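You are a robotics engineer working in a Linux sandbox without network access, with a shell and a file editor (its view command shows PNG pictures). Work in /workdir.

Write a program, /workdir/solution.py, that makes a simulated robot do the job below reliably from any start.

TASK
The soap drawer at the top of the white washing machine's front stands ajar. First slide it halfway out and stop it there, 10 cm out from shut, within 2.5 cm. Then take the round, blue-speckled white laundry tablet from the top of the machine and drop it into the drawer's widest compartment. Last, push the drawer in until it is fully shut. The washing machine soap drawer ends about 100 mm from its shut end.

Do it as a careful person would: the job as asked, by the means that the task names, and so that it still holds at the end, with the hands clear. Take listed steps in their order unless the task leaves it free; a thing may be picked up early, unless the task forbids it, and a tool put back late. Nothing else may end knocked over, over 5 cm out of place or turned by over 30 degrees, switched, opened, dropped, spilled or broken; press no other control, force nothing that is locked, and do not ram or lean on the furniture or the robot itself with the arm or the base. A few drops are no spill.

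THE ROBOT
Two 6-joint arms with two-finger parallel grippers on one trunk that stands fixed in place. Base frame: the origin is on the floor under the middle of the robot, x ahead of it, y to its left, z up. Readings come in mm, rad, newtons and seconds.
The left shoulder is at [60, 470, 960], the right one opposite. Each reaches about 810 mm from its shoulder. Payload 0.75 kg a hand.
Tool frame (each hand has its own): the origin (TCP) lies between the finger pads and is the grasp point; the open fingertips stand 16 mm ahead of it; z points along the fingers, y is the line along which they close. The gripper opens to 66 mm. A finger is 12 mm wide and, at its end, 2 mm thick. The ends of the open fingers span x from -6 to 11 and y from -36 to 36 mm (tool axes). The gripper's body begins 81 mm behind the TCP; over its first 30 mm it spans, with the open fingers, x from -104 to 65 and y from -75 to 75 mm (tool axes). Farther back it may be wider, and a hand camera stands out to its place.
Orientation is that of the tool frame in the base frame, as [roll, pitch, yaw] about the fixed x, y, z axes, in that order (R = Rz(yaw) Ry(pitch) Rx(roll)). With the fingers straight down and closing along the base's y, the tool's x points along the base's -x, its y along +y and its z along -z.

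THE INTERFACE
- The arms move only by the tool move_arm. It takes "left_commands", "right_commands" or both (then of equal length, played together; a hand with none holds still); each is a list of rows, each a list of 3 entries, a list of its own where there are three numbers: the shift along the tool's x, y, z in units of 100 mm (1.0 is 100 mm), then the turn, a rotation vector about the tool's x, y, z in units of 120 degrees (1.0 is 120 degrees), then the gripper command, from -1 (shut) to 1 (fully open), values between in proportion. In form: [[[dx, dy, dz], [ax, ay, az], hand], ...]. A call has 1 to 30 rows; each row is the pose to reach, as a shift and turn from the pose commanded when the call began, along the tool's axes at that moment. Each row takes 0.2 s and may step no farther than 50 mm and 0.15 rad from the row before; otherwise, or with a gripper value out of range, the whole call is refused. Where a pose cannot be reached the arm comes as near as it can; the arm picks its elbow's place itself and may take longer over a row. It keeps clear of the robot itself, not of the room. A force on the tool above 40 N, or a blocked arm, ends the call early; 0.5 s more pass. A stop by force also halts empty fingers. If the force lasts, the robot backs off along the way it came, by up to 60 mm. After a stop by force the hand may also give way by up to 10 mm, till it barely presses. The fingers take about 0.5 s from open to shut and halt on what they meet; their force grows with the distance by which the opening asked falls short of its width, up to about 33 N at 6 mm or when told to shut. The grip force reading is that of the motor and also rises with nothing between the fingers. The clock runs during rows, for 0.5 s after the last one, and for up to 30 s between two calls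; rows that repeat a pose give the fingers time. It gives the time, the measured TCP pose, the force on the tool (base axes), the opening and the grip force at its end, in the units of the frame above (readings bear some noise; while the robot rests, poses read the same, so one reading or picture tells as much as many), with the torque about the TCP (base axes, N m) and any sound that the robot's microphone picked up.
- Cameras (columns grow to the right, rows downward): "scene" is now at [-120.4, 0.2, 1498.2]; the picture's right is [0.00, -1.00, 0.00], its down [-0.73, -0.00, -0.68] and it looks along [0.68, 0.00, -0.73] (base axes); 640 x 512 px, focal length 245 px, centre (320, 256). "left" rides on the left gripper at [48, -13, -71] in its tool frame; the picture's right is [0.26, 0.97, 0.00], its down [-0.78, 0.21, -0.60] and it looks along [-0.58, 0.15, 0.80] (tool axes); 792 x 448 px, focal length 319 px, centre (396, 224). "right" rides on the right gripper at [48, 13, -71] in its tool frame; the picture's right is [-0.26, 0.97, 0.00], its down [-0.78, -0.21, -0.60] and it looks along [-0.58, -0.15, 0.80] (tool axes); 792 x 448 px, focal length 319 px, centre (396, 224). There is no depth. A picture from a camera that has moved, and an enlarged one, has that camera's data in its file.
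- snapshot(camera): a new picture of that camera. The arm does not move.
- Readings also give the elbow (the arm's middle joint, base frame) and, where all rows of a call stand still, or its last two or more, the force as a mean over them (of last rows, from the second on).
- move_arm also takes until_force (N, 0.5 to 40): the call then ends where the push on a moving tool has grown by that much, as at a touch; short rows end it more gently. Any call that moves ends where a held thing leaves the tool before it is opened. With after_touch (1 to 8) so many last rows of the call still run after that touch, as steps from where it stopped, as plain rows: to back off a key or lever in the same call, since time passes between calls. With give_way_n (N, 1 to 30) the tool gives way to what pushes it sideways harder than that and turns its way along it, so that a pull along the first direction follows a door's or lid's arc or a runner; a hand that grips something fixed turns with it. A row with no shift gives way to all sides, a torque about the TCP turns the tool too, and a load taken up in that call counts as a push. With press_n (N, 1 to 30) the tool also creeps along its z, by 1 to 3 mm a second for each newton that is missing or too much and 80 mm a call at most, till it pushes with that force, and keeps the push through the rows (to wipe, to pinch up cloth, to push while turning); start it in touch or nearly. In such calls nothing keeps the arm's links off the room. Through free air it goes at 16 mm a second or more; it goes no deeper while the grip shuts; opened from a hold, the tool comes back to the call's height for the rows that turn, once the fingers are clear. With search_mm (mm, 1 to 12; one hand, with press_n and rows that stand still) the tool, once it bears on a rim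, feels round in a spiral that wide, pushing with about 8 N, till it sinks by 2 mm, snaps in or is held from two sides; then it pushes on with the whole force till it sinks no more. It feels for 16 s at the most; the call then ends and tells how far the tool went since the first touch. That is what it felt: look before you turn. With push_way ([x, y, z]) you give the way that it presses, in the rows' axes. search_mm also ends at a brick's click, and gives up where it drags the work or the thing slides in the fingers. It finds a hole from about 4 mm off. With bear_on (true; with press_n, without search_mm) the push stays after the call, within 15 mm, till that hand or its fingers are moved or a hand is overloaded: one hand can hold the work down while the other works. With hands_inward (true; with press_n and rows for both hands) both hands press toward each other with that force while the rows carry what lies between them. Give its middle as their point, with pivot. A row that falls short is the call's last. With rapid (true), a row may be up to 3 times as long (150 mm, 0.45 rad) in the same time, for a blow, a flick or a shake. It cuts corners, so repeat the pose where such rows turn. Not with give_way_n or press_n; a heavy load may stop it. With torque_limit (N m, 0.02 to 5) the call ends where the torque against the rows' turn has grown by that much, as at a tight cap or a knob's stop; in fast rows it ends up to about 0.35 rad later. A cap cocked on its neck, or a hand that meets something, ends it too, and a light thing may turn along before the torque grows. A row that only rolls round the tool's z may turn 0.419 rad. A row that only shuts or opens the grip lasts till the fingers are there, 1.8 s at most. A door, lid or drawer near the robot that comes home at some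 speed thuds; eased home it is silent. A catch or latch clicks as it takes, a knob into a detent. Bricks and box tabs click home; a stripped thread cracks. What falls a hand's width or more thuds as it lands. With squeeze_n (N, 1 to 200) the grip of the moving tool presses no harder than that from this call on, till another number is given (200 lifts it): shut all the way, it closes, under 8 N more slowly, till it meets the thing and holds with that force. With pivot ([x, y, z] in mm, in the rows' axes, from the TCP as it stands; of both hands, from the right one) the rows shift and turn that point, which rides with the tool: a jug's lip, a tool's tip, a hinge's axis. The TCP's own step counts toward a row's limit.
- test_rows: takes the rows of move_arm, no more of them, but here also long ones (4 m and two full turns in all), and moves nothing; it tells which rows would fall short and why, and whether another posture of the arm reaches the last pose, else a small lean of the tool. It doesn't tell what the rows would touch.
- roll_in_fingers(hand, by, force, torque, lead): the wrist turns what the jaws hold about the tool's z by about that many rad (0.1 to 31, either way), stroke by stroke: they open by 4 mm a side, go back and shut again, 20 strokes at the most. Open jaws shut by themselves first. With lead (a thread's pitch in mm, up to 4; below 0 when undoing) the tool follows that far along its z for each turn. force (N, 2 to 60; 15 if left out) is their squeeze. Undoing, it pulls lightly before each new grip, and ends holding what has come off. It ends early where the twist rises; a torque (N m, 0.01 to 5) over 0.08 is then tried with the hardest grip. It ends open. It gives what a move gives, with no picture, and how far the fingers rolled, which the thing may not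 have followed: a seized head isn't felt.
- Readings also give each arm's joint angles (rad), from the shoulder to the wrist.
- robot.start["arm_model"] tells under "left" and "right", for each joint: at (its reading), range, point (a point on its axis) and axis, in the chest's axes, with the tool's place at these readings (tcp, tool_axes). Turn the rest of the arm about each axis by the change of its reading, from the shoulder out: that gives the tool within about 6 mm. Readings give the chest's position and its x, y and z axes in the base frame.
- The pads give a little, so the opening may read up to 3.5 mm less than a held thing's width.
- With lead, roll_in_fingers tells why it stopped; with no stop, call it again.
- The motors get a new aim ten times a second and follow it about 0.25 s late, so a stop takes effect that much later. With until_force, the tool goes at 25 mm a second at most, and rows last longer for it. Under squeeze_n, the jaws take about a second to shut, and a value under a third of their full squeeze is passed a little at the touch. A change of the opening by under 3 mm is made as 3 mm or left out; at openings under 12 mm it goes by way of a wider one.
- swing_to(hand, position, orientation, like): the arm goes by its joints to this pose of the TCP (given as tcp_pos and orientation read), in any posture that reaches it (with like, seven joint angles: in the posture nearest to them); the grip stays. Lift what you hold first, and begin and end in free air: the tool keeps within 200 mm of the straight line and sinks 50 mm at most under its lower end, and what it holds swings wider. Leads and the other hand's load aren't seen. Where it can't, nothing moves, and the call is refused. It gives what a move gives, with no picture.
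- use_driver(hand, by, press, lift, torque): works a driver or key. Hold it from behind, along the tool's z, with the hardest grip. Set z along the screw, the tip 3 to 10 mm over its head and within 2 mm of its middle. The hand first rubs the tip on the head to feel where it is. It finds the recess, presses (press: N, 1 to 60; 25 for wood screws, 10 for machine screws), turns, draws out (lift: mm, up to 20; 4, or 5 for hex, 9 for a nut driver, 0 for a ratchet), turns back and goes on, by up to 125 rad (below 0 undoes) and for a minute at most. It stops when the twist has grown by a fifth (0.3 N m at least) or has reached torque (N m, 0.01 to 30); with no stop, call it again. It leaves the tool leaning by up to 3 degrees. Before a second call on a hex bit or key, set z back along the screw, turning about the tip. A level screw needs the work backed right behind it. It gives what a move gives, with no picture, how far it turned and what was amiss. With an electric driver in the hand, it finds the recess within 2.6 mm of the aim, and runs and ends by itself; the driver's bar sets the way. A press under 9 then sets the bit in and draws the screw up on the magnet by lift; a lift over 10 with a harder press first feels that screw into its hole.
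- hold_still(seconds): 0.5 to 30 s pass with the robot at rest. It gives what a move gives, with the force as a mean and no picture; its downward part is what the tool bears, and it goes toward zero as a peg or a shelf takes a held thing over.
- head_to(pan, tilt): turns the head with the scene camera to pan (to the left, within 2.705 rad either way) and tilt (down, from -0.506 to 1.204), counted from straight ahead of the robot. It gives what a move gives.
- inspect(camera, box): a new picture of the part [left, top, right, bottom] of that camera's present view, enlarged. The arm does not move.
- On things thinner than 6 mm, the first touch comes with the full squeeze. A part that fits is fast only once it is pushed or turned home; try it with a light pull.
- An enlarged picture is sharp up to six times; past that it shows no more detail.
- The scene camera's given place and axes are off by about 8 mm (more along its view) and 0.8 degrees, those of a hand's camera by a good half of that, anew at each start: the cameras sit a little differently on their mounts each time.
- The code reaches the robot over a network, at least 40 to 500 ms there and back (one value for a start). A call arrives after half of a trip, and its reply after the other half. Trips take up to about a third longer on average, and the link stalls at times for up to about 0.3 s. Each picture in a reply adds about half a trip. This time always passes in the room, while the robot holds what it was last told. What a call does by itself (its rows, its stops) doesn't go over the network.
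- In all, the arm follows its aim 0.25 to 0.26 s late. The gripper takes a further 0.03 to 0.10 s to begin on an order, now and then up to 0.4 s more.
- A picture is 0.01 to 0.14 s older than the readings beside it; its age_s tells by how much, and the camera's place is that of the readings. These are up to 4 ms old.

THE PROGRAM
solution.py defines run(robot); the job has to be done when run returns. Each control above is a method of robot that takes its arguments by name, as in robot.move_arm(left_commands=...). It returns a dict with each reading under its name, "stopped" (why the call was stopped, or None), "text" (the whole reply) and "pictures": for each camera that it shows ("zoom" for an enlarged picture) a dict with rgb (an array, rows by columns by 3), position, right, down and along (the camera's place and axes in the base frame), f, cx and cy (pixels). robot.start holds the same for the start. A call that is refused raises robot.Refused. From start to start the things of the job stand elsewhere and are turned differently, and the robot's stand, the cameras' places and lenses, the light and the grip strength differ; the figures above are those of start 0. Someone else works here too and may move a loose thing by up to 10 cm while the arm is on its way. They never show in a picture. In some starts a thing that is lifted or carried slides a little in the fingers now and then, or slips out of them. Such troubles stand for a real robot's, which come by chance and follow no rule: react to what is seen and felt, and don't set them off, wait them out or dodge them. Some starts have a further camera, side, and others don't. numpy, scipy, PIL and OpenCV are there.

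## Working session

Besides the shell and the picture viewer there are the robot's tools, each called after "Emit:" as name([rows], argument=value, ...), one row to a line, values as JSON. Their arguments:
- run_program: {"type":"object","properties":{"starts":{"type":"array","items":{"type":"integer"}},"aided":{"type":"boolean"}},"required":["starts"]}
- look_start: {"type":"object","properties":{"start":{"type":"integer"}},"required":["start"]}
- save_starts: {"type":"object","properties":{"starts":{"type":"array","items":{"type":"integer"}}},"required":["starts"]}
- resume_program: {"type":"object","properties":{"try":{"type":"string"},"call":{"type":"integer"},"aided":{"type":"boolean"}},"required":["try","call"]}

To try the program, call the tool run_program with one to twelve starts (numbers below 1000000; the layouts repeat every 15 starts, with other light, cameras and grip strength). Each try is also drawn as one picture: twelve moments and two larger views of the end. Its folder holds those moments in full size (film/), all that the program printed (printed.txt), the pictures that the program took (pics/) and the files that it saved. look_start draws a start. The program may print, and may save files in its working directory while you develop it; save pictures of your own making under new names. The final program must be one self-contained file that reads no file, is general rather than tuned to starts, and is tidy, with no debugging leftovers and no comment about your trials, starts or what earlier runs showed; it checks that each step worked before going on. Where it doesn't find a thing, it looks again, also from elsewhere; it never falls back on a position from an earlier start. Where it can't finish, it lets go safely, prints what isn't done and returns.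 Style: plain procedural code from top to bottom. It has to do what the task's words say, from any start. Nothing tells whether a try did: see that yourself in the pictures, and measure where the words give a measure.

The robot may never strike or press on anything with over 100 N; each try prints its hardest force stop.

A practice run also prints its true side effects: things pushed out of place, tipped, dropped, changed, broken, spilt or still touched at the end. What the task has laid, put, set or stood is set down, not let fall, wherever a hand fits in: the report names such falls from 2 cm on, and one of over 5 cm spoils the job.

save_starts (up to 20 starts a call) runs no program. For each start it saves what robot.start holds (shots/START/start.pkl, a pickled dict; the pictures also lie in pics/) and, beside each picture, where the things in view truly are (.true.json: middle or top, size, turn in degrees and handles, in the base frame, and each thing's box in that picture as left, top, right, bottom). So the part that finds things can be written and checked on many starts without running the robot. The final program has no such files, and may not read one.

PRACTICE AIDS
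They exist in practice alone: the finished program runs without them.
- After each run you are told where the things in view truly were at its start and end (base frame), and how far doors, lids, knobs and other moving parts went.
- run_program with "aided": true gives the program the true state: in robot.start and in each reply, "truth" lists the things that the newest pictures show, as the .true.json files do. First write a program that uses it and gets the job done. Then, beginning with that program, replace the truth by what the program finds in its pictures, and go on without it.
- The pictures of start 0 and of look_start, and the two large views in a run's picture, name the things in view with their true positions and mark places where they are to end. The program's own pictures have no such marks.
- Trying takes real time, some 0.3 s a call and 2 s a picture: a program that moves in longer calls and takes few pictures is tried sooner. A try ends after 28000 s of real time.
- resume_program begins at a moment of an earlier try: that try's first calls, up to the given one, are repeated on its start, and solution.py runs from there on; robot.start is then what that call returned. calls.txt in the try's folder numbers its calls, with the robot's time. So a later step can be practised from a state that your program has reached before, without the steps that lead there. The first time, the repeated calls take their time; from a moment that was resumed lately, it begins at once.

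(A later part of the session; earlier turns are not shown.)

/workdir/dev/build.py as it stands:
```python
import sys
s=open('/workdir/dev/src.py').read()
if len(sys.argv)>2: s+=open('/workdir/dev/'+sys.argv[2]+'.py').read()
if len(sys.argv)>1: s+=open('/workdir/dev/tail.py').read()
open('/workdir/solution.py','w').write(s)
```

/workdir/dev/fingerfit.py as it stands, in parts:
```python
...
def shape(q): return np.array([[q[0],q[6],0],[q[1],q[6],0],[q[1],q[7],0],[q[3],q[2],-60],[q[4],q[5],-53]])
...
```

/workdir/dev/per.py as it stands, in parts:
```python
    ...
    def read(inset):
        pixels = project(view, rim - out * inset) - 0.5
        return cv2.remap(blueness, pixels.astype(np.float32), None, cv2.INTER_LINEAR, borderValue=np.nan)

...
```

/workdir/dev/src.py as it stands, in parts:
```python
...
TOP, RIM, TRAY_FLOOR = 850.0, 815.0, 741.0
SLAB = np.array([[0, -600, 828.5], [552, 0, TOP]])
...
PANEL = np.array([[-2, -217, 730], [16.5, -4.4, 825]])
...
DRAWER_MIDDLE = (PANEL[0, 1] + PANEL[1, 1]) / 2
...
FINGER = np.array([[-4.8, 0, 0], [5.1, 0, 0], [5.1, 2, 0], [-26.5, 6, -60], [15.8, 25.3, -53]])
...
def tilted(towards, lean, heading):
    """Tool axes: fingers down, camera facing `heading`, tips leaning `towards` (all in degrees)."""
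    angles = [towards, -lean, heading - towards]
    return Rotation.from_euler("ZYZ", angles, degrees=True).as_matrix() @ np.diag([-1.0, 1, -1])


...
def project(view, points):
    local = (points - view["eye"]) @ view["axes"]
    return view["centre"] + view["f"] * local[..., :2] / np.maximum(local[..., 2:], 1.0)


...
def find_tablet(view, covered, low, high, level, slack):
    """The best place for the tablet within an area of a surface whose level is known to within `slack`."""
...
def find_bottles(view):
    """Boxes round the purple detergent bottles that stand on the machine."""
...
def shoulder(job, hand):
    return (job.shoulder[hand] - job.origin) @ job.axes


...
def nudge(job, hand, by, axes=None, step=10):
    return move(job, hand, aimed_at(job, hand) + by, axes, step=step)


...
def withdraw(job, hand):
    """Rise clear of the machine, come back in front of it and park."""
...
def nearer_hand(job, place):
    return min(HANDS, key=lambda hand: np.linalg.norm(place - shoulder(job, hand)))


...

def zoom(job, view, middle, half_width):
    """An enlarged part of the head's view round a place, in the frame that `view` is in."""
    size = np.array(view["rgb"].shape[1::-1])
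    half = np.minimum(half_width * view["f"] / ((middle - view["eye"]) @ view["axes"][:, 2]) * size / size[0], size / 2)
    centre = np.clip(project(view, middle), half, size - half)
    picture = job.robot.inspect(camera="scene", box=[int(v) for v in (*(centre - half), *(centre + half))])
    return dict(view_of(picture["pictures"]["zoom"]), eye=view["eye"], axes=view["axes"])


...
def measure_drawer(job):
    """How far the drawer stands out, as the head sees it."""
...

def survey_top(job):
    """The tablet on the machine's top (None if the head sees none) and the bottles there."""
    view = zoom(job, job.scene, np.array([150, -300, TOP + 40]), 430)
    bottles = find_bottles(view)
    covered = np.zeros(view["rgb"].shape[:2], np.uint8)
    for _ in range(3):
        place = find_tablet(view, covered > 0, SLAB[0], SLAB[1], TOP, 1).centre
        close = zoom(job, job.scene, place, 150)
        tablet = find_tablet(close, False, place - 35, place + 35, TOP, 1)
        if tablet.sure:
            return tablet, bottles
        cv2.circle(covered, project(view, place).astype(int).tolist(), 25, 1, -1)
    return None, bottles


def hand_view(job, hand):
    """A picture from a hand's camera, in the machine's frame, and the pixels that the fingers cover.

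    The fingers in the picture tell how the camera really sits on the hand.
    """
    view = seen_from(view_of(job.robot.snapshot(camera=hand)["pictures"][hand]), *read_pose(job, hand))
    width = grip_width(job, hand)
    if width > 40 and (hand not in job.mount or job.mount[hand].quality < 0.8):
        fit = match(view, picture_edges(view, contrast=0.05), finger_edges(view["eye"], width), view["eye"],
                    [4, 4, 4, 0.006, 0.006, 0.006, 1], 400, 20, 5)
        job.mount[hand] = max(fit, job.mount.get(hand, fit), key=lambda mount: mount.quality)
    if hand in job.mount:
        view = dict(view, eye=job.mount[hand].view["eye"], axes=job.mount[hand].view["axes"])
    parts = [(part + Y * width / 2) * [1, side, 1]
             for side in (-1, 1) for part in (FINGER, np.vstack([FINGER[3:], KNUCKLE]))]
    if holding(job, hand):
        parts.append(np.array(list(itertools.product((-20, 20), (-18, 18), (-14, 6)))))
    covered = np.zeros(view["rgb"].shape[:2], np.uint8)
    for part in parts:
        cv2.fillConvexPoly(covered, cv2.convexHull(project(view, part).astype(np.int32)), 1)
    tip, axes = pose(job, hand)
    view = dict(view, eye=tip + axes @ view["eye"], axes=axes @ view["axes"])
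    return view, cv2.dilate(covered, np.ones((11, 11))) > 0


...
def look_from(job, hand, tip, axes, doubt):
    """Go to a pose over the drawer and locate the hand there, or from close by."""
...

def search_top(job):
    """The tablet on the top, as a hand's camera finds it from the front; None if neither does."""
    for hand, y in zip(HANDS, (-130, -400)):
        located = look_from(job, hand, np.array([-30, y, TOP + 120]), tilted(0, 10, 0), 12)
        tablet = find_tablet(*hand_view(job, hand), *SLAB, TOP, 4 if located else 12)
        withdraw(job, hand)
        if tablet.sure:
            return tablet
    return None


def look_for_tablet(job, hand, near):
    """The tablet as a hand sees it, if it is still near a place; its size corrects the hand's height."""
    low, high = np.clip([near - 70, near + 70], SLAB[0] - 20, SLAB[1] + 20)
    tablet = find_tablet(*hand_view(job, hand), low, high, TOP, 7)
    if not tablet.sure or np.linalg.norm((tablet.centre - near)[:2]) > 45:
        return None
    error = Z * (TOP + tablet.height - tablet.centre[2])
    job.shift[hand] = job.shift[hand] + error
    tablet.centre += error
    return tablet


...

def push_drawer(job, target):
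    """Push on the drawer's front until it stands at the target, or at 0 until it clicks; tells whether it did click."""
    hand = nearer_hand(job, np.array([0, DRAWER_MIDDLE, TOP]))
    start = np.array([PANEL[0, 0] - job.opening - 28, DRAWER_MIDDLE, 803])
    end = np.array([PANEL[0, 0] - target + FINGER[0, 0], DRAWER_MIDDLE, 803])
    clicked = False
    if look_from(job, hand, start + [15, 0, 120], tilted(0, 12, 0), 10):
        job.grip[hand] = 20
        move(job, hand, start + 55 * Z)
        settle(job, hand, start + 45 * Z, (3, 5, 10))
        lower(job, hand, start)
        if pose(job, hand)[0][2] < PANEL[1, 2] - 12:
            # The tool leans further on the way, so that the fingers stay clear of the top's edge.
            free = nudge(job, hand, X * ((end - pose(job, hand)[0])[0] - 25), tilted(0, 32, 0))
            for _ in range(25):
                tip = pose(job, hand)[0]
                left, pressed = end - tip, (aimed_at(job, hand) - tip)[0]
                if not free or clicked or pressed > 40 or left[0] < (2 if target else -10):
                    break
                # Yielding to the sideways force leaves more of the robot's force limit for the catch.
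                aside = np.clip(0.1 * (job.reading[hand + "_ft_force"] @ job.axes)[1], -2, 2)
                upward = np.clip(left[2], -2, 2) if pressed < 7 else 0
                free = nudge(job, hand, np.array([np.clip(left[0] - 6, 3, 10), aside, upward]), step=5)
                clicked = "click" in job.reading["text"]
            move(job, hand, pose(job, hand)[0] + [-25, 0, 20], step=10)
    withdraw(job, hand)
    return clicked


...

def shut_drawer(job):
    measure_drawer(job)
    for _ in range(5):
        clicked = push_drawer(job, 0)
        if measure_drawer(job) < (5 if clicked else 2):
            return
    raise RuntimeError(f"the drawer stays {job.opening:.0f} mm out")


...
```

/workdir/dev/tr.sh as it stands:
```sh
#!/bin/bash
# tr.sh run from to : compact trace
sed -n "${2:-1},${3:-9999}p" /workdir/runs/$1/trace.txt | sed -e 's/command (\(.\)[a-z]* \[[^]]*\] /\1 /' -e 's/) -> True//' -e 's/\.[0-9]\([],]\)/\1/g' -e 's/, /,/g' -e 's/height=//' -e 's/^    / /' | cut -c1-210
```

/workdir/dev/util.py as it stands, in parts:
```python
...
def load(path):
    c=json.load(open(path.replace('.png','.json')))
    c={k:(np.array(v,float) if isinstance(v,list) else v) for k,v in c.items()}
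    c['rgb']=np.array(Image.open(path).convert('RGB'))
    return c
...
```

View /tmp/a.png

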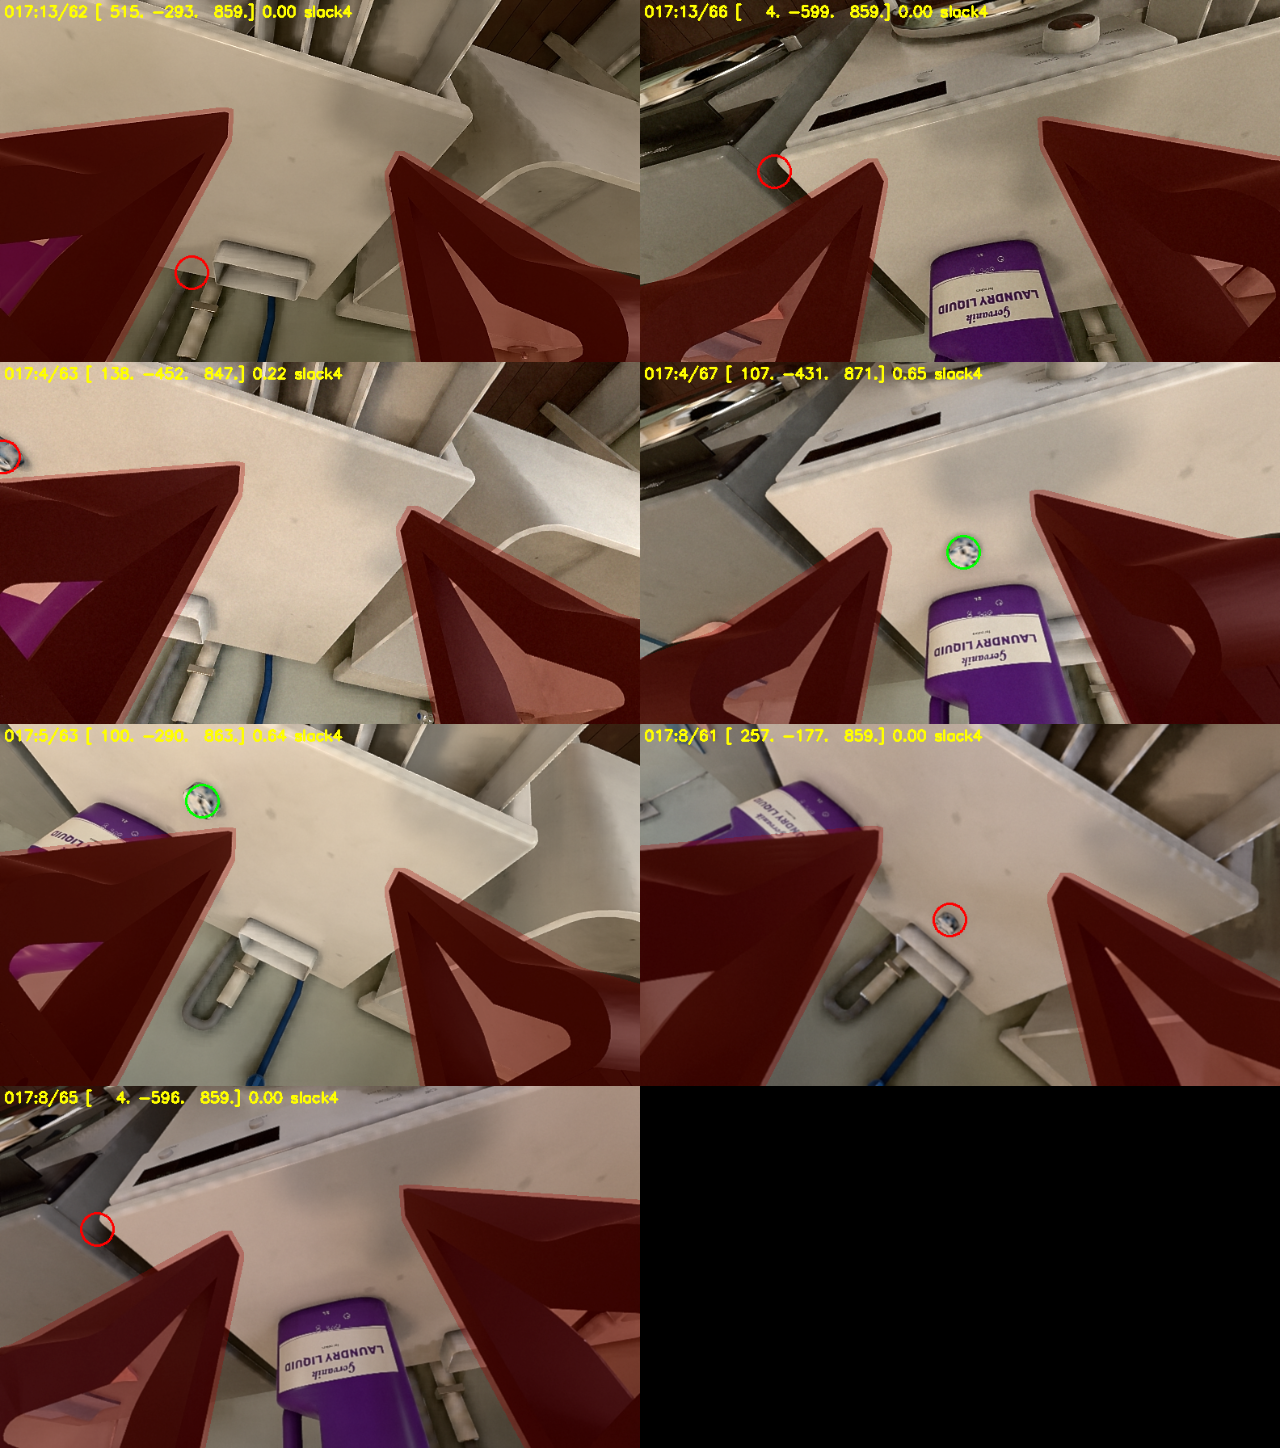

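```bash
cd /workdir && python - <<'E'
p='dev/src.py'; s=open(p).read()
s=s.replace('''def zoom(job, view, middle, half_width):
    """An enlarged part of the head's view round a place, in the frame that `view` is in."""''','''def zoom(job, view, middle, half_width, camera="scene"):
    """An enlarged part of a camera's whole view round a place, in the frame that `view` is in."""''')
s=s.replace('job.robot.inspect(camera="scene", box=','job.robot.inspect(camera=camera, box=')
a=s.index('def survey_top'); b=s.index('def hand_view')
s=s[:a]+'''def spot_tablet(job, camera, whole, view, covered, slack):
    """Enlarge the most speckled places on the top in turn; the tablet, or None if it is at none of them."""
    covered = np.full(view["rgb"].shape[:2], covered, np.uint8)
    for _ in range(3):
        place = find_tablet(view, covered > 0, *SLAB, TOP, slack).centre
        tablet = find_tablet(zoom(job, whole, place, 150, camera), False, place - 35, place + 35, TOP, slack)
        if tablet.sure:
            return tablet
        cv2.circle(covered, project(view, place).astype(int).tolist(), 25, 1, -1)
    return None


def survey_top(job):
    """The tablet on the machine's top (None if the head sees none) and the bottles there."""
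    view = zoom(job, job.scene, np.array([150, -300, TOP + 40]), 430)
    return spot_tablet(job, "scene", job.scene, view, False, 1), find_bottles(view)


'''+s[b:]
a=s.index('def search_top'); b=s.index('def look_for_tablet')
s=s[:a]+'''def search_top(job):
    """The tablet on the top, as the hands' cameras find it from along the front; None if they don't."""
    for y in (-50, -170, -290, -410, -530):
        place = np.array([-30, y, TOP + 120])
        hand = nearer_hand(job, place)
        look_from(job, hand, place, tilted(0, 10, 0), 12)
        view, covered = hand_view(job, hand)
        tablet = spot_tablet(job, hand, view, view, covered, 4)
        withdraw(job, hand)
        if tablet is not None:
            return tablet
    return None


'''+s[b:]
open(p,'w').write(s)
E
cat > dev/test_search.py <<'E'
# harness: head misses the tablet once; afterwards search an empty top too
_survey, _load = survey_top, load_tablet
_once = {'survey'}
def survey_top(job):
    t, b = _survey(job)
    if 'survey' in _once: _once.remove('survey'); print('head', t.centre.round()); t = None
    return t, b
def load_tablet(job):
    r = _load(job)
    t = search_top(job); print('empty top:', t and t.centre.round(), _survey(job)[0])
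    return r
E
python dev/build.py debug test_search
```

```text
(no output)
```

Emit:
run_program(starts=[8,13,12,4])

```text
start 8: the program ran to its end; ended at 221 s after 140 calls; force stops 0; side effects: none; picture: runs/018_start8/film.png
truly, at the start (base frame, mm): washing machine soap drawer middle [427.0, -114.0, 770.0], slid to 40.0 (shut 0.0, open 200.0); laundry tablet middle [661.0, -180.0, 859.0], turned 149.0 degrees; washing machine soap drawer inside top [450.0, -70.0, 741.0], turned -90.0 degrees; washing machine program dial middle [376.0, -295.0, 776.0], turned to 0.0 degrees (shut 0.0, open 315.0); lid middle [640.0, -440.0, 1116.0], turned -90.0 degrees; laundry detergent middle [640.0, -440.0, 991.0], turned -90.0 degrees; washing machine power button middle [384.0, -450.0, 760.0], slid to -0.0 (shut 0.0, open 2.0); washing machine start button middle [384.0, -555.0, 760.0], slid to -0.0 (shut 0.0, open 2.0)
truly, at the end (base frame, mm): washing machine soap drawer middle [467.0, -114.0, 770.0], slid to 0.0 (shut 0.0, open 200.0); laundry tablet middle [436.0, -71.0, 750.0], turned 123.0 degrees; washing machine start button middle [384.0, -555.0, 760.0], slid to -0.0 (shut 0.0, open 2.0); washing machine power button middle [384.0, -450.0, 760.0], slid to -0.0 (shut 0.0, open 2.0); washing machine program dial middle [376.0, -295.0, 776.0], turned to 0.0 degrees (shut 0.0, open 315.0); lid middle [640.0, -440.0, 1116.0], turned -90.0 degrees; laundry detergent middle [640.0, -440.0, 991.0], turned -90.0 degrees; tumble dryer water tank middle [438.0, -752.0, 768.0], slid to 0.0 (shut 0.0, open 200.0)
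truly, parts that move: washing machine soap drawer slides from 0 (shut) to 200 (open) mm: 40 at the start, 0 to 100.7 on the way, 0 at the end; washing machine program dial turns from 0 (shut) to 315 (open) degrees: 0 at the start, 0 to 0 on the way, 0 at the end; washing machine power button slides from 0 (shut) to 2 (open) mm: -0 at the start, -0 to -0 on the way, -0 at the end; washing machine start button slides from 0 (shut) to 2 (open) mm: -0 at the start, -0 to -0 on the way, -0 at the end; tumble dryer water tank slides from 0 (shut) to 200 (open) mm: 0 at the start, 0 to 0 on the way, 0 at the end; washing machine door turns from 0 (shut) to 130 (open) degrees: 0 at the start, 0 to 0 on the way, 0 at the end; washer water tap turns from 0 (shut) to 90 (open) degrees: 0 at the start, 0 to 0 on the way, 0 at the end; washing machine drum turns from 0 (shut) to 120 (open) degrees: -0 at the start, -0 to -0 on the way, -0 at the end
head [ 277. -183.  856.]
empty top: None None
Done.

start 13: the program ran to its end; ended at 209 s after 152 calls; force stops 0; side effects: none; picture: runs/018_start13/film.png
truly, at the start (base frame, mm): washing machine soap drawer middle [527.0, 86.0, 770.0], slid to 40.0 (shut 0.0, open 200.0); laundry tablet middle [572.0, 180.0, 859.0], turned -46.0 degrees; washing machine soap drawer inside top [550.0, 130.0, 741.0], turned -90.0 degrees; washing machine program dial middle [476.0, -95.0, 776.0], turned to 0.0 degrees (shut 0.0, open 315.0); washing machine start button middle [484.0, -355.0, 760.0], slid to -0.0 (shut 0.0, open 2.0); laundry detergent middle [740.0, -240.0, 991.0], turned -90.0 degrees; lid middle [740.0, -240.0, 1116.0], turned -90.0 degrees
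truly, at the end (base frame, mm): washing machine soap drawer middle [567.0, 86.0, 770.0], slid to 0.0 (shut 0.0, open 200.0); laundry tablet middle [543.0, 130.0, 750.0], turned -27.0 degrees; tumble dryer water tank middle [538.0, -551.0, 768.0], slid to 0.0 (shut 0.0, open 200.0); tumble dryer program dial middle [456.0, -735.0, 776.0], turned to 0.0 degrees (shut 0.0, open 315.0)
truly, parts that move: washing machine soap drawer slides from 0 (shut) to 200 (open) mm: 40 at the start, 0 to 103.3 on the way, 0 at the end; washing machine program dial turns from 0 (shut) to 315 (open) degrees: 0 at the start, 0 to 0 on the way, 0 at the end; washing machine start button slides from 0 (shut) to 2 (open) mm: -0 at the start, -0 to -0 on the way, -0 at the end; tumble dryer water tank slides from 0 (shut) to 200 (open) mm: 0 at the start, 0 to 0 on the way, 0 at the end; tumble dryer program dial turns from 0 (shut) to 315 (open) degrees: 0 at the start, 0 to 0 on the way, 0 at the end; washing machine power button slides from 0 (shut) to 2 (open) mm: -0 at the start, -0 to -0 on the way, -0 at the end; washing machine door turns from 0 (shut) to 130 (open) degrees: 0 at the start, 0 to 0 on the way, 0 at the end
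head [ 81. -20. 862.]
empty top: None None
Done.

start 12: the program ran to its end; ended at 230 s after 137 calls; force stops 0; side effects: none; picture: runs/018_start12/film.png
truly, at the start (base frame, mm): washing machine soap drawer middle [427.0, 86.0, 770.0], slid to 40.0 (shut 0.0, open 200.0); laundry tablet middle [413.0, -8.0, 859.0], turned -94.0 degrees; washing machine soap drawer inside top [450.0, 130.0, 741.0], turned -90.0 degrees; washing machine program dial middle [376.0, -95.0, 776.0], turned to 0.0 degrees (shut 0.0, open 315.0); washing machine power button middle [384.0, -250.0, 760.0], slid to -0.0 (shut 0.0, open 2.0); lid middle [640.0, -240.0, 1116.0], turned -90.0 degrees; laundry detergent middle [640.0, -240.0, 991.0], turned -90.0 degrees; washing machine start button middle [384.0, -355.0, 760.0], slid to -0.0 (shut 0.0, open 2.0)
truly, at the end (base frame, mm): washing machine soap drawer middle [467.0, 86.0, 770.0], slid to 0.0 (shut 0.0, open 200.0); laundry tablet middle [454.0, 129.0, 750.0], turned -43.0 degrees; tumble dryer water tank middle [438.0, -552.0, 768.0], slid to 0.0 (shut 0.0, open 200.0); washing machine start button middle [384.0, -355.0, 760.0], slid to -0.0 (shut 0.0, open 2.0); tumble dryer program dial middle [356.0, -735.0, 776.0], turned to 0.0 degrees (shut 0.0, open 315.0); washing machine power button middle [384.0, -250.0, 760.0], slid to -0.0 (shut 0.0, open 2.0); face cloth middle [610.0, -643.0, 864.0], its own corners [[606.0, -561.0, 851.0], [607.0, -623.0, 851.0], [582.0, -752.0, 851.0], [708.0, -641.0, 851.0]], 51% lying open
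truly, parts that move: washing machine soap drawer slides from 0 (shut) to 200 (open) mm: 40 at the start, 0 to 97.5 on the way, 0 at the end; washing machine program dial turns from 0 (shut) to 315 (open) degrees: 0 at the start, 0 to 0 on the way, 0 at the end; washing machine power button slides from 0 (shut) to 2 (open) mm: -0 at the start, -0 to -0 on the way, -0 at the end; washing machine start button slides from 0 (shut) to 2 (open) mm: -0 at the start, -0 to -0 on the way, -0 at the end; tumble dryer water tank slides from 0 (shut) to 200 (open) mm: 0 at the start, 0 to 0 on the way, 0 at the end; tumble dryer program dial turns from 0 (shut) to 315 (open) degrees: 0 at the start, 0 to 0 on the way, 0 at the end; washing machine door turns from 0 (shut) to 130 (open) degrees: 0 at the start, 0 to 0 on the way, 0 at the end
head [  22. -208.  862.]
empty top: None None
Done.

start 4: the program ran to its end; ended at 235 s after 161 calls; force stops 0; side effects: none; picture: runs/018_start4/film.png
truly, at the start (base frame, mm): washing machine soap drawer middle [477.0, 36.0, 770.0], slid to 40.0 (shut 0.0, open 200.0); laundry tablet middle [560.0, -288.0, 859.0], turned -94.0 degrees; washing machine soap drawer inside top [500.0, 80.0, 741.0], turned -90.0 degrees; washing machine program dial middle [426.0, -145.0, 776.0], turned to 0.0 degrees (shut 0.0, open 315.0); washing machine power button middle [434.0, -300.0, 760.0], slid to -0.0 (shut 0.0, open 2.0); lid middle [690.0, -290.0, 1116.0], turned -90.0 degrees; laundry detergent middle [690.0, -290.0, 991.0], turned -90.0 degrees; washing machine start button middle [434.0, -405.0, 760.0], slid to -0.0 (shut 0.0, open 2.0)
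truly, at the end (base frame, mm): washing machine soap drawer middle [517.0, 36.0, 770.0], slid to 0.0 (shut 0.0, open 200.0); laundry tablet middle [478.0, 96.0, 759.0], turned -124.0 degrees; tumble dryer water tank middle [488.0, -602.0, 768.0], slid to 0.0 (shut 0.0, open 200.0); washing machine power button middle [434.0, -300.0, 760.0], slid to -0.0 (shut 0.0, open 2.0); tumble dryer program dial middle [406.0, -785.0, 776.0], turned to 0.0 degrees (shut 0.0, open 315.0)
truly, parts that move: washing machine soap drawer slides from 0 (shut) to 200 (open) mm: 40 at the start, 0 to 99.9 on the way, 0 at the end; washing machine program dial turns from 0 (shut) to 315 (open) degrees: 0 at the start, 0 to 0 on the way, 0 at the end; washing machine power button slides from 0 (shut) to 2 (open) mm: -0 at the start, -0 to -0 on the way, -0 at the end; washing machine start button slides from 0 (shut) to 2 (open) mm: -0 at the start, -0 to -0 on the way, -0 at the end; tumble dryer water tank slides from 0 (shut) to 200 (open) mm: 0 at the start, 0 to 0 on the way, 0 at the end; tumble dryer program dial turns from 0 (shut) to 315 (open) degrees: 0 at the start, 0 to 0 on the way, 0 at the end; washing machine door turns from 0 (shut) to 130 (open) degrees: 0 at the start, 0 to 0 on the way, 0 at the end
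head [ 118. -437.  862.]
empty top: None None
Done.
```

```bash
cd /workdir && python - <<'E'
p='dev/src.py'; s=open(p).read()
old='''    half = np.minimum(half_width * view["f"] / ((middle - view["eye"]) @ view["axes"][:, 2]) * size / size[0], size / 2)
'''
new='''    depth = max((middle - view["eye"]) @ view["axes"][:, 2], 1)
    half = np.minimum(half_width * view["f"] / depth * size / size[0], size / 2)
'''
assert old in s; open(p,'w').write(s.replace(old,new))
E
cat > dev/pushf.py <<'E'
import sys,glob,pickle,numpy as np
out=[]
for f in sorted(glob.glob(sys.argv[1]+'/calls.pkl')):
    s,L,_=pickle.load(open(f,'rb'))
    for i,(n,k,r) in enumerate(L):
        if n=='move_arm' and 'click' in r['text']:
            h='left' if 'left_commands' in k else 'right'
            F=[np.linalg.norm(L[j][2][h+'_ft_force']) for j in range(i-7,i+1) if L[j][0]=='move_arm']
            out.append((max(F),f.split('/')[1],h,np.round(F).astype(int).tolist(),L[i-1][2][h+'_ft_force']))
out.sort(reverse=True); print(len(out),np.percentile([o[0] for o in out],[10,50,90]).round())
for o in out[:10]: print(*o[1:])
E
python dev/pushf.py 'runs/01[1-8]*'
```

```text
50 [22. 28. 32.]
013_start21 left [25, 23, 30, 31, 27, 34, 36, 35] [-29.3, 18.9, 8.2]
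016_start20 right [26, 25, 22, 23, 30, 27, 35, 31] [-26.1, -21.3, 7.8]
011_start6 left [22, 25, 20, 27, 28, 29, 28, 33] [-22.6, 15.5, 4.3]
014_start30 left [7, 7, 7, 6, 15, 19, 27, 33] [-18.1, 19.8, 5.5]
015_start5 right [24, 25, 26, 26, 21, 27, 22, 33] [-17.3, -11.2, 6.5]
012_start6 left [25, 20, 21, 24, 25, 26, 23, 32] [-19.0, 12.4, 1.8]
018_start13 left [21, 21, 21, 21, 21, 30, 32, 31] [-26.1, 17.1, 6.6]
014_start35 right [26, 27, 23, 24, 30, 29, 31, 26] [-23.6, -20.1, 5.5]
014_start33 left [22, 22, 21, 20, 23, 31, 31, 28] [-24.7, 17.8, 7.6]
013_start20 right [27, 26, 31, 22, 28, 31, 28, 30] [-23.1, -15.4, 5.6]
```

```bash
cd /workdir && python - <<'E'
p='dev/src.py'; s=open(p).read()
s=s.replace('''def push_drawer(job, target):
    """Push on the drawer's front until it stands at the target, or at 0 until it clicks; tells whether it did click."""
''','''def push_drawer(job, target, last_step=3):
    """Push on the drawer's front until it stands at the target, or at 0 until it clicks; tells whether it did click."""
''')
s=s.replace('''                free = nudge(job, hand, np.array([np.clip(left[0] - 6, 3, 10), aside, upward]), step=5)
''','''                ahead = max(min(left[0] - 6, 10), last_step)
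                free = nudge(job, hand, np.array([ahead, aside, upward]), step=max(5, last_step / 2))
''')
s=s.replace('''def shut_drawer(job):
    measure_drawer(job)
    for _ in range(5):
        clicked = push_drawer(job, 0)
''','''def shut_drawer(job):
    """Push the drawer home, a little more briskly each time that its catch holds out."""
    measure_drawer(job)
    for last_step in (3, 8, 14, 20, 20):
        clicked = push_drawer(job, 0, last_step)
''')
open(p,'w').write(s)
E
cat > dev/test_shove.py <<'E'
# harness: brisk push from 40 mm, then once more on the shut drawer
def open_halfway(job, tolerance):
    measure_drawer(job)
    print('click', push_drawer(job, 0, 20), measure_drawer(job))
    print('click', push_drawer(job, 0, 20), measure_drawer(job))
    raise RuntimeError('harness end')
E
python dev/build.py debug test_shove
```

```text
(no output)
```

Emit:
run_program(starts=[21,20,8])

```text
start 21: the program ran to its end; ended at 69 s after 44 calls; force stops 2, the hardest at 40 N; side effects: none; picture: runs/019_start21/film.png
truly, at the start (base frame, mm): washing machine soap drawer middle [527.0, 36.0, 770.0], slid to 40.0 (shut 0.0, open 200.0); laundry tablet middle [578.0, -195.0, 859.0], turned -115.0 degrees; washing machine soap drawer inside top [550.0, 80.0, 741.0], turned -90.0 degrees; washing machine program dial middle [476.0, -145.0, 776.0], turned to 0.0 degrees (shut 0.0, open 315.0); washing machine power button middle [484.0, -300.0, 760.0], slid to -0.0 (shut 0.0, open 2.0); laundry detergent middle [740.0, -290.0, 991.0], turned -90.0 degrees
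truly, at the end (base frame, mm): washing machine soap drawer middle [567.0, 36.0, 770.0], slid to 0.0 (shut 0.0, open 200.0); laundry tablet middle [578.0, -195.0, 859.0], turned -115.0 degrees; washing machine start button middle [484.0, -405.0, 760.0], slid to -0.0 (shut 0.0, open 2.0); tumble dryer water tank middle [538.0, -601.0, 768.0], slid to 0.0 (shut 0.0, open 200.0); tumble dryer program dial middle [456.0, -785.0, 776.0], turned to 0.0 degrees (shut 0.0, open 315.0)
truly, parts that move: washing machine soap drawer slides from 0 (shut) to 200 (open) mm: 40 at the start, 0 to 40 on the way, 0 at the end; washing machine program dial turns from 0 (shut) to 315 (open) degrees: 0 at the start, 0 to 0 on the way, 0 at the end; washing machine power button slides from 0 (shut) to 2 (open) mm: -0 at the start, -0 to -0 on the way, -0 at the end; tumble dryer water tank slides from 0 (shut) to 200 (open) mm: 0 at the start, 0 to 0 on the way, 0 at the end; tumble dryer program dial turns from 0 (shut) to 315 (open) degrees: 0 at the start, 0 to 0 on the way, 0 at the end; washing machine start button slides from 0 (shut) to 2 (open) mm: -0 at the start, -0 to -0 on the way, -0 at the end; washing machine door turns from 0 (shut) to 130 (open) degrees: 0 at the start, 0 to 0 on the way, 0 at the end
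click False 4.551250280711158
click True 0.7829835853371288
Not done: slide the drawer halfway out, drop the tablet into it, shut it (harness end).

start 20: the program ran to its end; ended at 68 s after 43 calls; force stops 2, the hardest at 40 N; side effects: none; picture: runs/019_start20/film.png
truly, at the start (base frame, mm): washing machine soap drawer middle [527.0, -14.0, 770.0], slid to 40.0 (shut 0.0, open 200.0); laundry tablet middle [593.0, -195.0, 859.0], turned -117.0 degrees; washing machine soap drawer inside top [550.0, 30.0, 741.0], turned -90.0 degrees; washing machine program dial middle [476.0, -195.0, 776.0], turned to 0.0 degrees (shut 0.0, open 315.0); washing machine power button middle [484.0, -350.0, 760.0], slid to -0.0 (shut 0.0, open 2.0); lid middle [740.0, -340.0, 1116.0], turned -90.0 degrees; laundry detergent middle [740.0, -340.0, 991.0], turned -90.0 degrees
truly, at the end (base frame, mm): washing machine soap drawer middle [567.0, -14.0, 770.0], slid to -0.0 (shut 0.0, open 200.0); laundry tablet middle [593.0, -195.0, 859.0], turned -117.0 degrees; washing machine start button middle [484.0, -455.0, 760.0], slid to -0.0 (shut 0.0, open 2.0); tumble dryer water tank middle [538.0, -652.0, 768.0], slid to 0.0 (shut 0.0, open 200.0)
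truly, parts that move: washing machine soap drawer slides from 0 (shut) to 200 (open) mm: 40 at the start, -0 to 40 on the way, -0 at the end; washing machine program dial turns from 0 (shut) to 315 (open) degrees: 0 at the start, 0 to 0 on the way, 0 at the end; washing machine power button slides from 0 (shut) to 2 (open) mm: -0 at the start, -0 to -0 on the way, -0 at the end; tumble dryer water tank slides from 0 (shut) to 200 (open) mm: 0 at the start, 0 to 0 on the way, 0 at the end; washing machine start button slides from 0 (shut) to 2 (open) mm: -0 at the start, -0 to -0 on the way, -0 at the end; washing machine door turns from 0 (shut) to 130 (open) degrees: 0 at the start, 0 to 0 on the way, 0 at the end
click True 1.1457224718948422
click False 1.1119050419687195
Not done: slide the drawer halfway out, drop the tablet into it, shut it (harness end).

start 8: the program ran to its end; ended at 71 s after 41 calls; force stops 1, the hardest at 40 N; side effects: none; picture: runs/019_start8/film.png
truly, at the start (base frame, mm): washing machine soap drawer middle [427.0, -114.0, 770.0], slid to 40.0 (shut 0.0, open 200.0); laundry tablet middle [661.0, -180.0, 859.0], turned 149.0 degrees; washing machine soap drawer inside top [450.0, -70.0, 741.0], turned -90.0 degrees; washing machine program dial middle [376.0, -295.0, 776.0], turned to 0.0 degrees (shut 0.0, open 315.0); lid middle [640.0, -440.0, 1116.0], turned -90.0 degrees; laundry detergent middle [640.0, -440.0, 991.0], turned -90.0 degrees; washing machine power button middle [384.0, -450.0, 760.0], slid to -0.0 (shut 0.0, open 2.0); washing machine start button middle [384.0, -555.0, 760.0], slid to -0.0 (shut 0.0, open 2.0)
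truly, at the end (base frame, mm): washing machine soap drawer middle [467.0, -114.0, 770.0], slid to -0.0 (shut 0.0, open 200.0); laundry tablet middle [661.0, -180.0, 859.0], turned 149.0 degrees; washing machine start button middle [384.0, -555.0, 760.0], slid to -0.0 (shut 0.0, open 2.0); washing machine power button middle [384.0, -450.0, 760.0], slid to -0.0 (shut 0.0, open 2.0); washing machine program dial middle [376.0, -295.0, 776.0], turned to 0.0 degrees (shut 0.0, open 315.0); lid middle [640.0, -440.0, 1116.0], turned -90.0 degrees; laundry detergent middle [640.0, -440.0, 991.0], turned -90.0 degrees; tumble dryer water tank middle [438.0, -752.0, 768.0], slid to 0.0 (shut 0.0, open 200.0)
truly, parts that move: washing machine soap drawer slides from 0 (shut) to 200 (open) mm: 40 at the start, -0 to 40 on the way, -0 at the end; washing machine program dial turns from 0 (shut) to 315 (open) degrees: 0 at the start, 0 to 0 on the way, 0 at the end; washing machine power button slides from 0 (shut) to 2 (open) mm: -0 at the start, -0 to -0 on the way, -0 at the end; washing machine start button slides from 0 (shut) to 2 (open) mm: -0 at the start, -0 to -0 on the way, -0 at the end; tumble dryer water tank slides from 0 (shut) to 200 (open) mm: 0 at the start, 0 to 0 on the way, 0 at the end; washing machine door turns from 0 (shut) to 130 (open) degrees: 0 at the start, 0 to 0 on the way, 0 at the end
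click True 0.42408108498810826
click False 0.16331860694630881
Not done: slide the drawer halfway out, drop the tablet into it, shut it (harness end).
```

```bash
cd /workdir && dev/tr.sh 019_start21 | sed -n '/lower/,$p' | head -9 | cut -c1-190; python - <<'E'
p='dev/src.py'; s=open(p).read()
s=s.replace('def push_drawer(job, target, last_step=3):','def push_drawer(job, target):')
s=s.replace('''                ahead = max(min(left[0] - 6, 10), last_step)
                free = nudge(job, hand, np.array([ahead, aside, upward]), step=max(5, last_step / 2))
''','''                free = nudge(job, hand, np.array([np.clip(left[0] - 6, 3, 10), aside, upward]), step=5)
''')
s=s.replace('''    """Push the drawer home, a little more briskly each time that its catch holds out."""
    measure_drawer(job)
    for last_step in (3, 8, 14, 20, 20):
        clicked = push_drawer(job, 0, last_step)
''','''    measure_drawer(job)
    for _ in range(5):
        clicked = push_drawer(job, 0)
''')
s=s.replace('''    start = np.array([PANEL[0, 0] - job.opening - 28, DRAWER_MIDDLE, 803])
    end = np.array([PANEL[0, 0] - target + FINGER[0, 0], DRAWER_MIDDLE, 803])
''','''    spot = np.array([PANEL[0, 0], DRAWER_MIDDLE + 55 * np.sign(shoulder(job, hand)[1]), 803])
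    start, end = spot - (job.opening + 28) * X, spot - (target - FINGER[0, 0]) * X
''')
open(p,'w').write(s)
E
cat > dev/test_shove.py <<'E'
# harness: only open and shut
def load_tablet(job):
    return True
E
python dev/build.py debug test_shove
```

```text
[17] lower (left [-70,-110,803] tip=[-70,-110,803] off=[2,-3,8] w=20.2
 [18] l lean31 tip=[-33,-110,801] off=[0,-3,7] w=20.3 F=[2,-5,6]  
 [19] l lean31 tip=[-18,-110,799] off=[-4,-2,3] w=20.2 F=[-14,19,3]  
 [20] l lean31) -> False tip=[-10,-112,798] off=[0,0,0] w=20.3 F=[-4,3,0] stopped in row 3 (left hand): the force on the tool passed its limit at 40 N (the readings are from after the stop);
 [21] l lean30 tip=[-33,-110,803] off=[1,1,-14] w=20.2 F=[14,-20,-7]  
 [22] l lean30 tip=[-36,-107,912] off=[-0,4,-19] w=20.2 F=[-0,2,-9]  
 [23] l lean0 tip=[-240,361,1053] off=[0,-0,-9] w=66.1 F=[-0,-1,-10]  
[23] push_drawer (0 20) -> False
[24] measure_drawer () -> 4.55
```

Emit:
run_program(starts=[21,20,8,13])

```text
start 21: the program ran to its end; ended at 76 s after 52 calls; force stops 0; side effects: none; picture: runs/020_start21/film.png
truly, at the start (base frame, mm): washing machine soap drawer middle [527.0, 36.0, 770.0], slid to 40.0 (shut 0.0, open 200.0); laundry tablet middle [578.0, -195.0, 859.0], turned -115.0 degrees; washing machine soap drawer inside top [550.0, 80.0, 741.0], turned -90.0 degrees; washing machine program dial middle [476.0, -145.0, 776.0], turned to 0.0 degrees (shut 0.0, open 315.0); washing machine power button middle [484.0, -300.0, 760.0], slid to -0.0 (shut 0.0, open 2.0); laundry detergent middle [740.0, -290.0, 991.0], turned -90.0 degrees
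truly, at the end (base frame, mm): washing machine soap drawer middle [567.0, 36.0, 770.0], slid to 0.0 (shut 0.0, open 200.0); laundry tablet middle [578.0, -195.0, 859.0], turned -115.0 degrees; washing machine start button middle [484.0, -405.0, 760.0], slid to -0.0 (shut 0.0, open 2.0); tumble dryer water tank middle [538.0, -601.0, 768.0], slid to 0.0 (shut 0.0, open 200.0)
truly, parts that move: washing machine soap drawer slides from 0 (shut) to 200 (open) mm: 40 at the start, 0 to 100.2 on the way, 0 at the end; washing machine program dial turns from 0 (shut) to 315 (open) degrees: 0 at the start, 0 to 0 on the way, 0 at the end; washing machine power button slides from 0 (shut) to 2 (open) mm: -0 at the start, -0 to -0 on the way, -0 at the end; tumble dryer water tank slides from 0 (shut) to 200 (open) mm: 0 at the start, 0 to 0 on the way, 0 at the end; tumble dryer program dial turns from 0 (shut) to 315 (open) degrees: 0 at the start, 0 to 0 on the way, 0 at the end; washing machine start button slides from 0 (shut) to 2 (open) mm: -0 at the start, -0 to -0 on the way, -0 at the end; washing machine door turns from 0 (shut) to 130 (open) degrees: 0 at the start, 0 to 0 on the way, 0 at the end
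Done.

start 20: the program ran to its end; ended at 77 s after 52 calls; force stops 0; side effects: none; picture: runs/020_start20/film.png
truly, at the start (base frame, mm): washing machine soap drawer middle [527.0, -14.0, 770.0], slid to 40.0 (shut 0.0, open 200.0); laundry tablet middle [593.0, -195.0, 859.0], turned -117.0 degrees; washing machine soap drawer inside top [550.0, 30.0, 741.0], turned -90.0 degrees; washing machine program dial middle [476.0, -195.0, 776.0], turned to 0.0 degrees (shut 0.0, open 315.0); washing machine power button middle [484.0, -350.0, 760.0], slid to -0.0 (shut 0.0, open 2.0); lid middle [740.0, -340.0, 1116.0], turned -90.0 degrees; laundry detergent middle [740.0, -340.0, 991.0], turned -90.0 degrees
truly, at the end (base frame, mm): washing machine soap drawer middle [567.0, -14.0, 770.0], slid to 0.0 (shut 0.0, open 200.0); laundry tablet middle [593.0, -195.0, 859.0], turned -117.0 degrees; washing machine start button middle [484.0, -455.0, 760.0], slid to -0.0 (shut 0.0, open 2.0); washing machine power button middle [484.0, -350.0, 760.0], slid to -0.0 (shut 0.0, open 2.0); tumble dryer water tank middle [538.0, -652.0, 768.0], slid to 0.0 (shut 0.0, open 200.0)
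truly, parts that move: washing machine soap drawer slides from 0 (shut) to 200 (open) mm: 40 at the start, 0 to 104.8 on the way, 0 at the end; washing machine program dial turns from 0 (shut) to 315 (open) degrees: 0 at the start, 0 to 0 on the way, 0 at the end; washing machine power button slides from 0 (shut) to 2 (open) mm: -0 at the start, -0 to -0 on the way, -0 at the end; tumble dryer water tank slides from 0 (shut) to 200 (open) mm: 0 at the start, 0 to 0 on the way, 0 at the end; washing machine start button slides from 0 (shut) to 2 (open) mm: -0 at the start, -0 to -0 on the way, -0 at the end; washing machine door turns from 0 (shut) to 130 (open) degrees: 0 at the start, 0 to 0 on the way, 0 at the end
Done.

start 8: the program ran to its end; ended at 80 s after 48 calls; force stops 0; side effects: none; picture: runs/020_start8/film.png
truly, at the start (base frame, mm): washing machine soap drawer middle [427.0, -114.0, 770.0], slid to 40.0 (shut 0.0, open 200.0); laundry tablet middle [661.0, -180.0, 859.0], turned 149.0 degrees; washing machine soap drawer inside top [450.0, -70.0, 741.0], turned -90.0 degrees; washing machine program dial middle [376.0, -295.0, 776.0], turned to 0.0 degrees (shut 0.0, open 315.0); lid middle [640.0, -440.0, 1116.0], turned -90.0 degrees; laundry detergent middle [640.0, -440.0, 991.0], turned -90.0 degrees; washing machine power button middle [384.0, -450.0, 760.0], slid to -0.0 (shut 0.0, open 2.0); washing machine start button middle [384.0, -555.0, 760.0], slid to -0.0 (shut 0.0, open 2.0)
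truly, at the end (base frame, mm): washing machine soap drawer middle [467.0, -114.0, 770.0], slid to -0.0 (shut 0.0, open 200.0); laundry tablet middle [661.0, -180.0, 859.0], turned 149.0 degrees; washing machine start button middle [384.0, -555.0, 760.0], slid to -0.0 (shut 0.0, open 2.0); washing machine power button middle [384.0, -450.0, 760.0], slid to -0.0 (shut 0.0, open 2.0); washing machine program dial middle [376.0, -295.0, 776.0], turned to 0.0 degrees (shut 0.0, open 315.0); lid middle [640.0, -440.0, 1116.0], turned -90.0 degrees; laundry detergent middle [640.0, -440.0, 991.0], turned -90.0 degrees; tumble dryer water tank middle [438.0, -752.0, 768.0], slid to 0.0 (shut 0.0, open 200.0)
truly, parts that move: washing machine soap drawer slides from 0 (shut) to 200 (open) mm: 40 at the start, -0 to 99.4 on the way, -0 at the end; washing machine program dial turns from 0 (shut) to 315 (open) degrees: 0 at the start, 0 to 0 on the way, 0 at the end; washing machine power button slides from 0 (shut) to 2 (open) mm: -0 at the start, -0 to -0 on the way, -0 at the end; washing machine start button slides from 0 (shut) to 2 (open) mm: -0 at the start, -0 to -0 on the way, -0 at the end; tumble dryer water tank slides from 0 (shut) to 200 (open) mm: 0 at the start, 0 to 0 on the way, 0 at the end; washing machine door turns from 0 (shut) to 130 (open) degrees: 0 at the start, 0 to 0 on the way, 0 at the end
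Done.

start 13: the program ran to its end; ended at 71 s after 49 calls; force stops 0; side effects: none; picture: runs/020_start13/film.png
truly, at the start (base frame, mm): washing machine soap drawer middle [527.0, 86.0, 770.0], slid to 40.0 (shut 0.0, open 200.0); laundry tablet middle [572.0, 180.0, 859.0], turned -46.0 degrees; washing machine soap drawer inside top [550.0, 130.0, 741.0], turned -90.0 degrees; washing machine program dial middle [476.0, -95.0, 776.0], turned to 0.0 degrees (shut 0.0, open 315.0); washing machine start button middle [484.0, -355.0, 760.0], slid to -0.0 (shut 0.0, open 2.0); laundry detergent middle [740.0, -240.0, 991.0], turned -90.0 degrees; lid middle [740.0, -240.0, 1116.0], turned -90.0 degrees
truly, at the end (base frame, mm): washing machine soap drawer middle [567.0, 86.0, 770.0], slid to 0.0 (shut 0.0, open 200.0); laundry tablet middle [572.0, 180.0, 859.0], turned -46.0 degrees; tumble dryer water tank middle [538.0, -551.0, 768.0], slid to 0.0 (shut 0.0, open 200.0); tumble dryer program dial middle [456.0, -735.0, 776.0], turned to 0.0 degrees (shut 0.0, open 315.0)
truly, parts that move: washing machine soap drawer slides from 0 (shut) to 200 (open) mm: 40 at the start, 0 to 101.2 on the way, 0 at the end; washing machine program dial turns from 0 (shut) to 315 (open) degrees: 0 at the start, 0 to 0 on the way, 0 at the end; washing machine start button slides from 0 (shut) to 2 (open) mm: -0 at the start, -0 to -0 on the way, -0 at the end; tumble dryer water tank slides from 0 (shut) to 200 (open) mm: 0 at the start, 0 to 0 on the way, 0 at the end; tumble dryer program dial turns from 0 (shut) to 315 (open) degrees: 0 at the start, 0 to 0 on the way, 0 at the end; washing machine power button slides from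 0 (shut) to 2 (open) mm: -0 at the start, -0 to -0 on the way, -0 at the end; washing machine door turns from 0 (shut) to 130 (open) degrees: 0 at the start, 0 to 0 on the way, 0 at the end
Done.
```

```bash
cd /workdir && python dev/pushf.py 'runs/020*'; for r in 013_start21 020_start21 020_start20; do echo == $r; dev/tr.sh $r | tac | sed -n '1,/lower/p' | tac | cut -c1-120 | head -12;  dev/tr.sh $r | grep locate_hand | tail -1; done
```

```text
4 [31. 32. 34.]
020_start21 left [23, 20, 22, 26, 30, 34, 34, 34] [-28.3, 16.3, 9.2]
020_start13 left [19, 19, 18, 18, 22, 27, 32, 30] [-27.4, 14.9, 8.2]
020_start8 right [14, 14, 15, 21, 24, 25, 26, 32] [-23.3, -9.5, 8.3]
020_start20 right [19, 21, 19, 18, 29, 30, 29, 29] [-23.4, -15.7, 5.8]
== 013_start21
[91] lower (left [-134,-110,803] tip=[-134,-111,803] off=[2,-5,9] w=20.2
 [92] l lean31 tip=[-38,-107,797] off=[-4,-1,2] w=20.2 F=[-13,18,3]  
 [93] l lean31 tip=[-28,-106,799] off=[-4,-2,3] w=20.2 F=[-15,18,4]  
 [94] l lean31 tip=[-18,-105,801] off=[-4,-3,2] w=20.2 F=[-15,19,2]  
 [95] l lean31 tip=[-12,-104,802] off=[-4,-3,2] w=20.2 F=[-16,18,2]  
 [96] l lean31 tip=[-11,-103,803] off=[-5,-5,2] w=20.2 F=[-16,16,3]  
 [97] l lean31 tip=[-10,-103,803] off=[-8,-7,2] w=20.3 F=[-21,19,4]  
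 [98] l lean31 tip=[-10,-104,803] off=[-11,-9,2] w=20.3 F=[-23,19,5]  
 [99] l lean31 tip=[-10,-103,803] off=[-14,-11,2] w=20.3 F=[-22,13,7]  
 [100] l lean31 tip=[-10,-103,803] off=[-16,-12,2] w=20.3 F=[-27,19,6]  
 [101] l lean31 tip=[-9,-104,803] off=[-19,-14,2] w=20.5 F=[-29,18,8]  
 [102] l lean31 tip=[-7,-103,803] off=[-20,-16,2] w=20.3 F=[-29,16,8]  heard: click
[83] locate_hand (left 10 tip=[-121,-110,927] off=[0,1,4] w=66.1 shift=[-14,-8,1] turn=[-2,-0,0] q=0.68 mq=0.91
== 020_start21
[38] lower (left [-130,-55,803] tip=[-130,-56,803] off=[2,-4,8] w=20.0
 [39] l lean31 tip=[-38,-53,797] off=[-4,-1,2] w=20.2 F=[-13,14,4]  
 [40] l lean31 tip=[-28,-52,799] off=[-3,-2,2] w=20.0 F=[-13,14,2]  
 [41] l lean31 tip=[-18,-51,801] off=[-4,-2,2] w=20.0 F=[-15,16,3]  
 [42] l lean31 tip=[-12,-50,803] off=[-3,-2,2] w=20.0 F=[-14,14,2]  
 [43] l lean31 tip=[-10,-49,803] off=[-4,-3,3] w=20.0 F=[-15,14,3]  
 [44] l lean31 tip=[-10,-49,803] off=[-7,-5,3] w=20.2 F=[-19,16,5]  
 [45] l lean31 tip=[-9,-49,803] off=[-9,-6,3] w=20.5 F=[-23,17,6]  
 [46] l lean31 tip=[-9,-49,803] off=[-12,-8,3] w=20.5 F=[-27,19,7]  
 [47] l lean31 tip=[-8,-49,803] off=[-14,-10,3] w=20.5 F=[-28,16,9]  
 [48] l lean31 tip=[-7,-49,803] off=[-16,-12,3] w=20.2 F=[-29,15,9]  heard: click
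 [49] l lean31 tip=[-32,-48,808] off=[-0,1,-14] w=20.0 F=[13,-14,-8]  
[30] locate_hand (left 10 tip=[-115,-53,925] off=[0,1,2] w=66.1 shift=[-13,-8,1] turn=[-2,-1,0] q=0.76 mq=0.92
== 020_start20
[39] lower (right [-135,-165,803] tip=[-135,-165,802] off=[3,2,7] w=20.2
 [40] r lean33 tip=[-40,-166,799] off=[-5,0,3] w=20.2 F=[-12,-13,5]  
 [41] r lean33 tip=[-28,-168,799] off=[-3,0,1] w=20.2 F=[-12,-13,5]  
 [42] r lean33 tip=[-18,-169,800] off=[-3,0,1] w=20.2 F=[-13,-15,3]  
 [43] r lean33 tip=[-12,-171,801] off=[-3,-0,0] w=19.9 F=[-12,-14,2]  
 [44] r lean33 tip=[-11,-171,802] off=[-6,1,-0] w=20.2 F=[-12,-12,1]  
 [45] r lean33 tip=[-11,-172,801] off=[-8,2,-1] w=20.2 F=[-21,-18,3]  
 [46] r lean33 tip=[-10,-171,801] off=[-10,4,-1] w=20.2 F=[-22,-19,3]  
 [47] r lean33 tip=[-10,-171,801] off=[-13,6,-2] w=20.4 F=[-23,-15,5]  
 [48] r lean33 tip=[-9,-172,801] off=[-15,7,-2] w=20.2 F=[-24,-15,4]  heard: click
 [49] r lean33 tip=[-34,-174,805] off=[0,-2,-16] w=20.2 F=[12,15,-8]  
 [50] r lean33 tip=[-36,-175,911] off=[-2,-3,-20] w=20.2 F=[0,-2,-9]  
[31] locate_hand (right 10 tip=[-122,-166,925] off=[-0,-0,1] w=66.1 shift=[-1,-0,0] turn=[2,1,-2] q=0.63 mq=0.88
```

```bash
cd /workdir && sed -i 's/aside = np.clip(0.1 \* (job.reading\[hand + "_ft_force"\] @ job.axes)\[1\], -2, 2)/aside = np.clip(0.25 * (job.reading[hand + "_ft_force"] @ job.axes)[1], -4, 4)/' dev/src.py && cat > dev/test_shove.py <<'E'
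# harness: only shut
def load_tablet(job):
    return True
def open_halfway(job, tolerance):
    pass
E
python dev/build.py debug test_shove; grep -n "aside = " solution.py
```

```text
665:                aside = np.clip(0.25 * (job.reading[hand + "_ft_force"] @ job.axes)[1], -4, 4)
```

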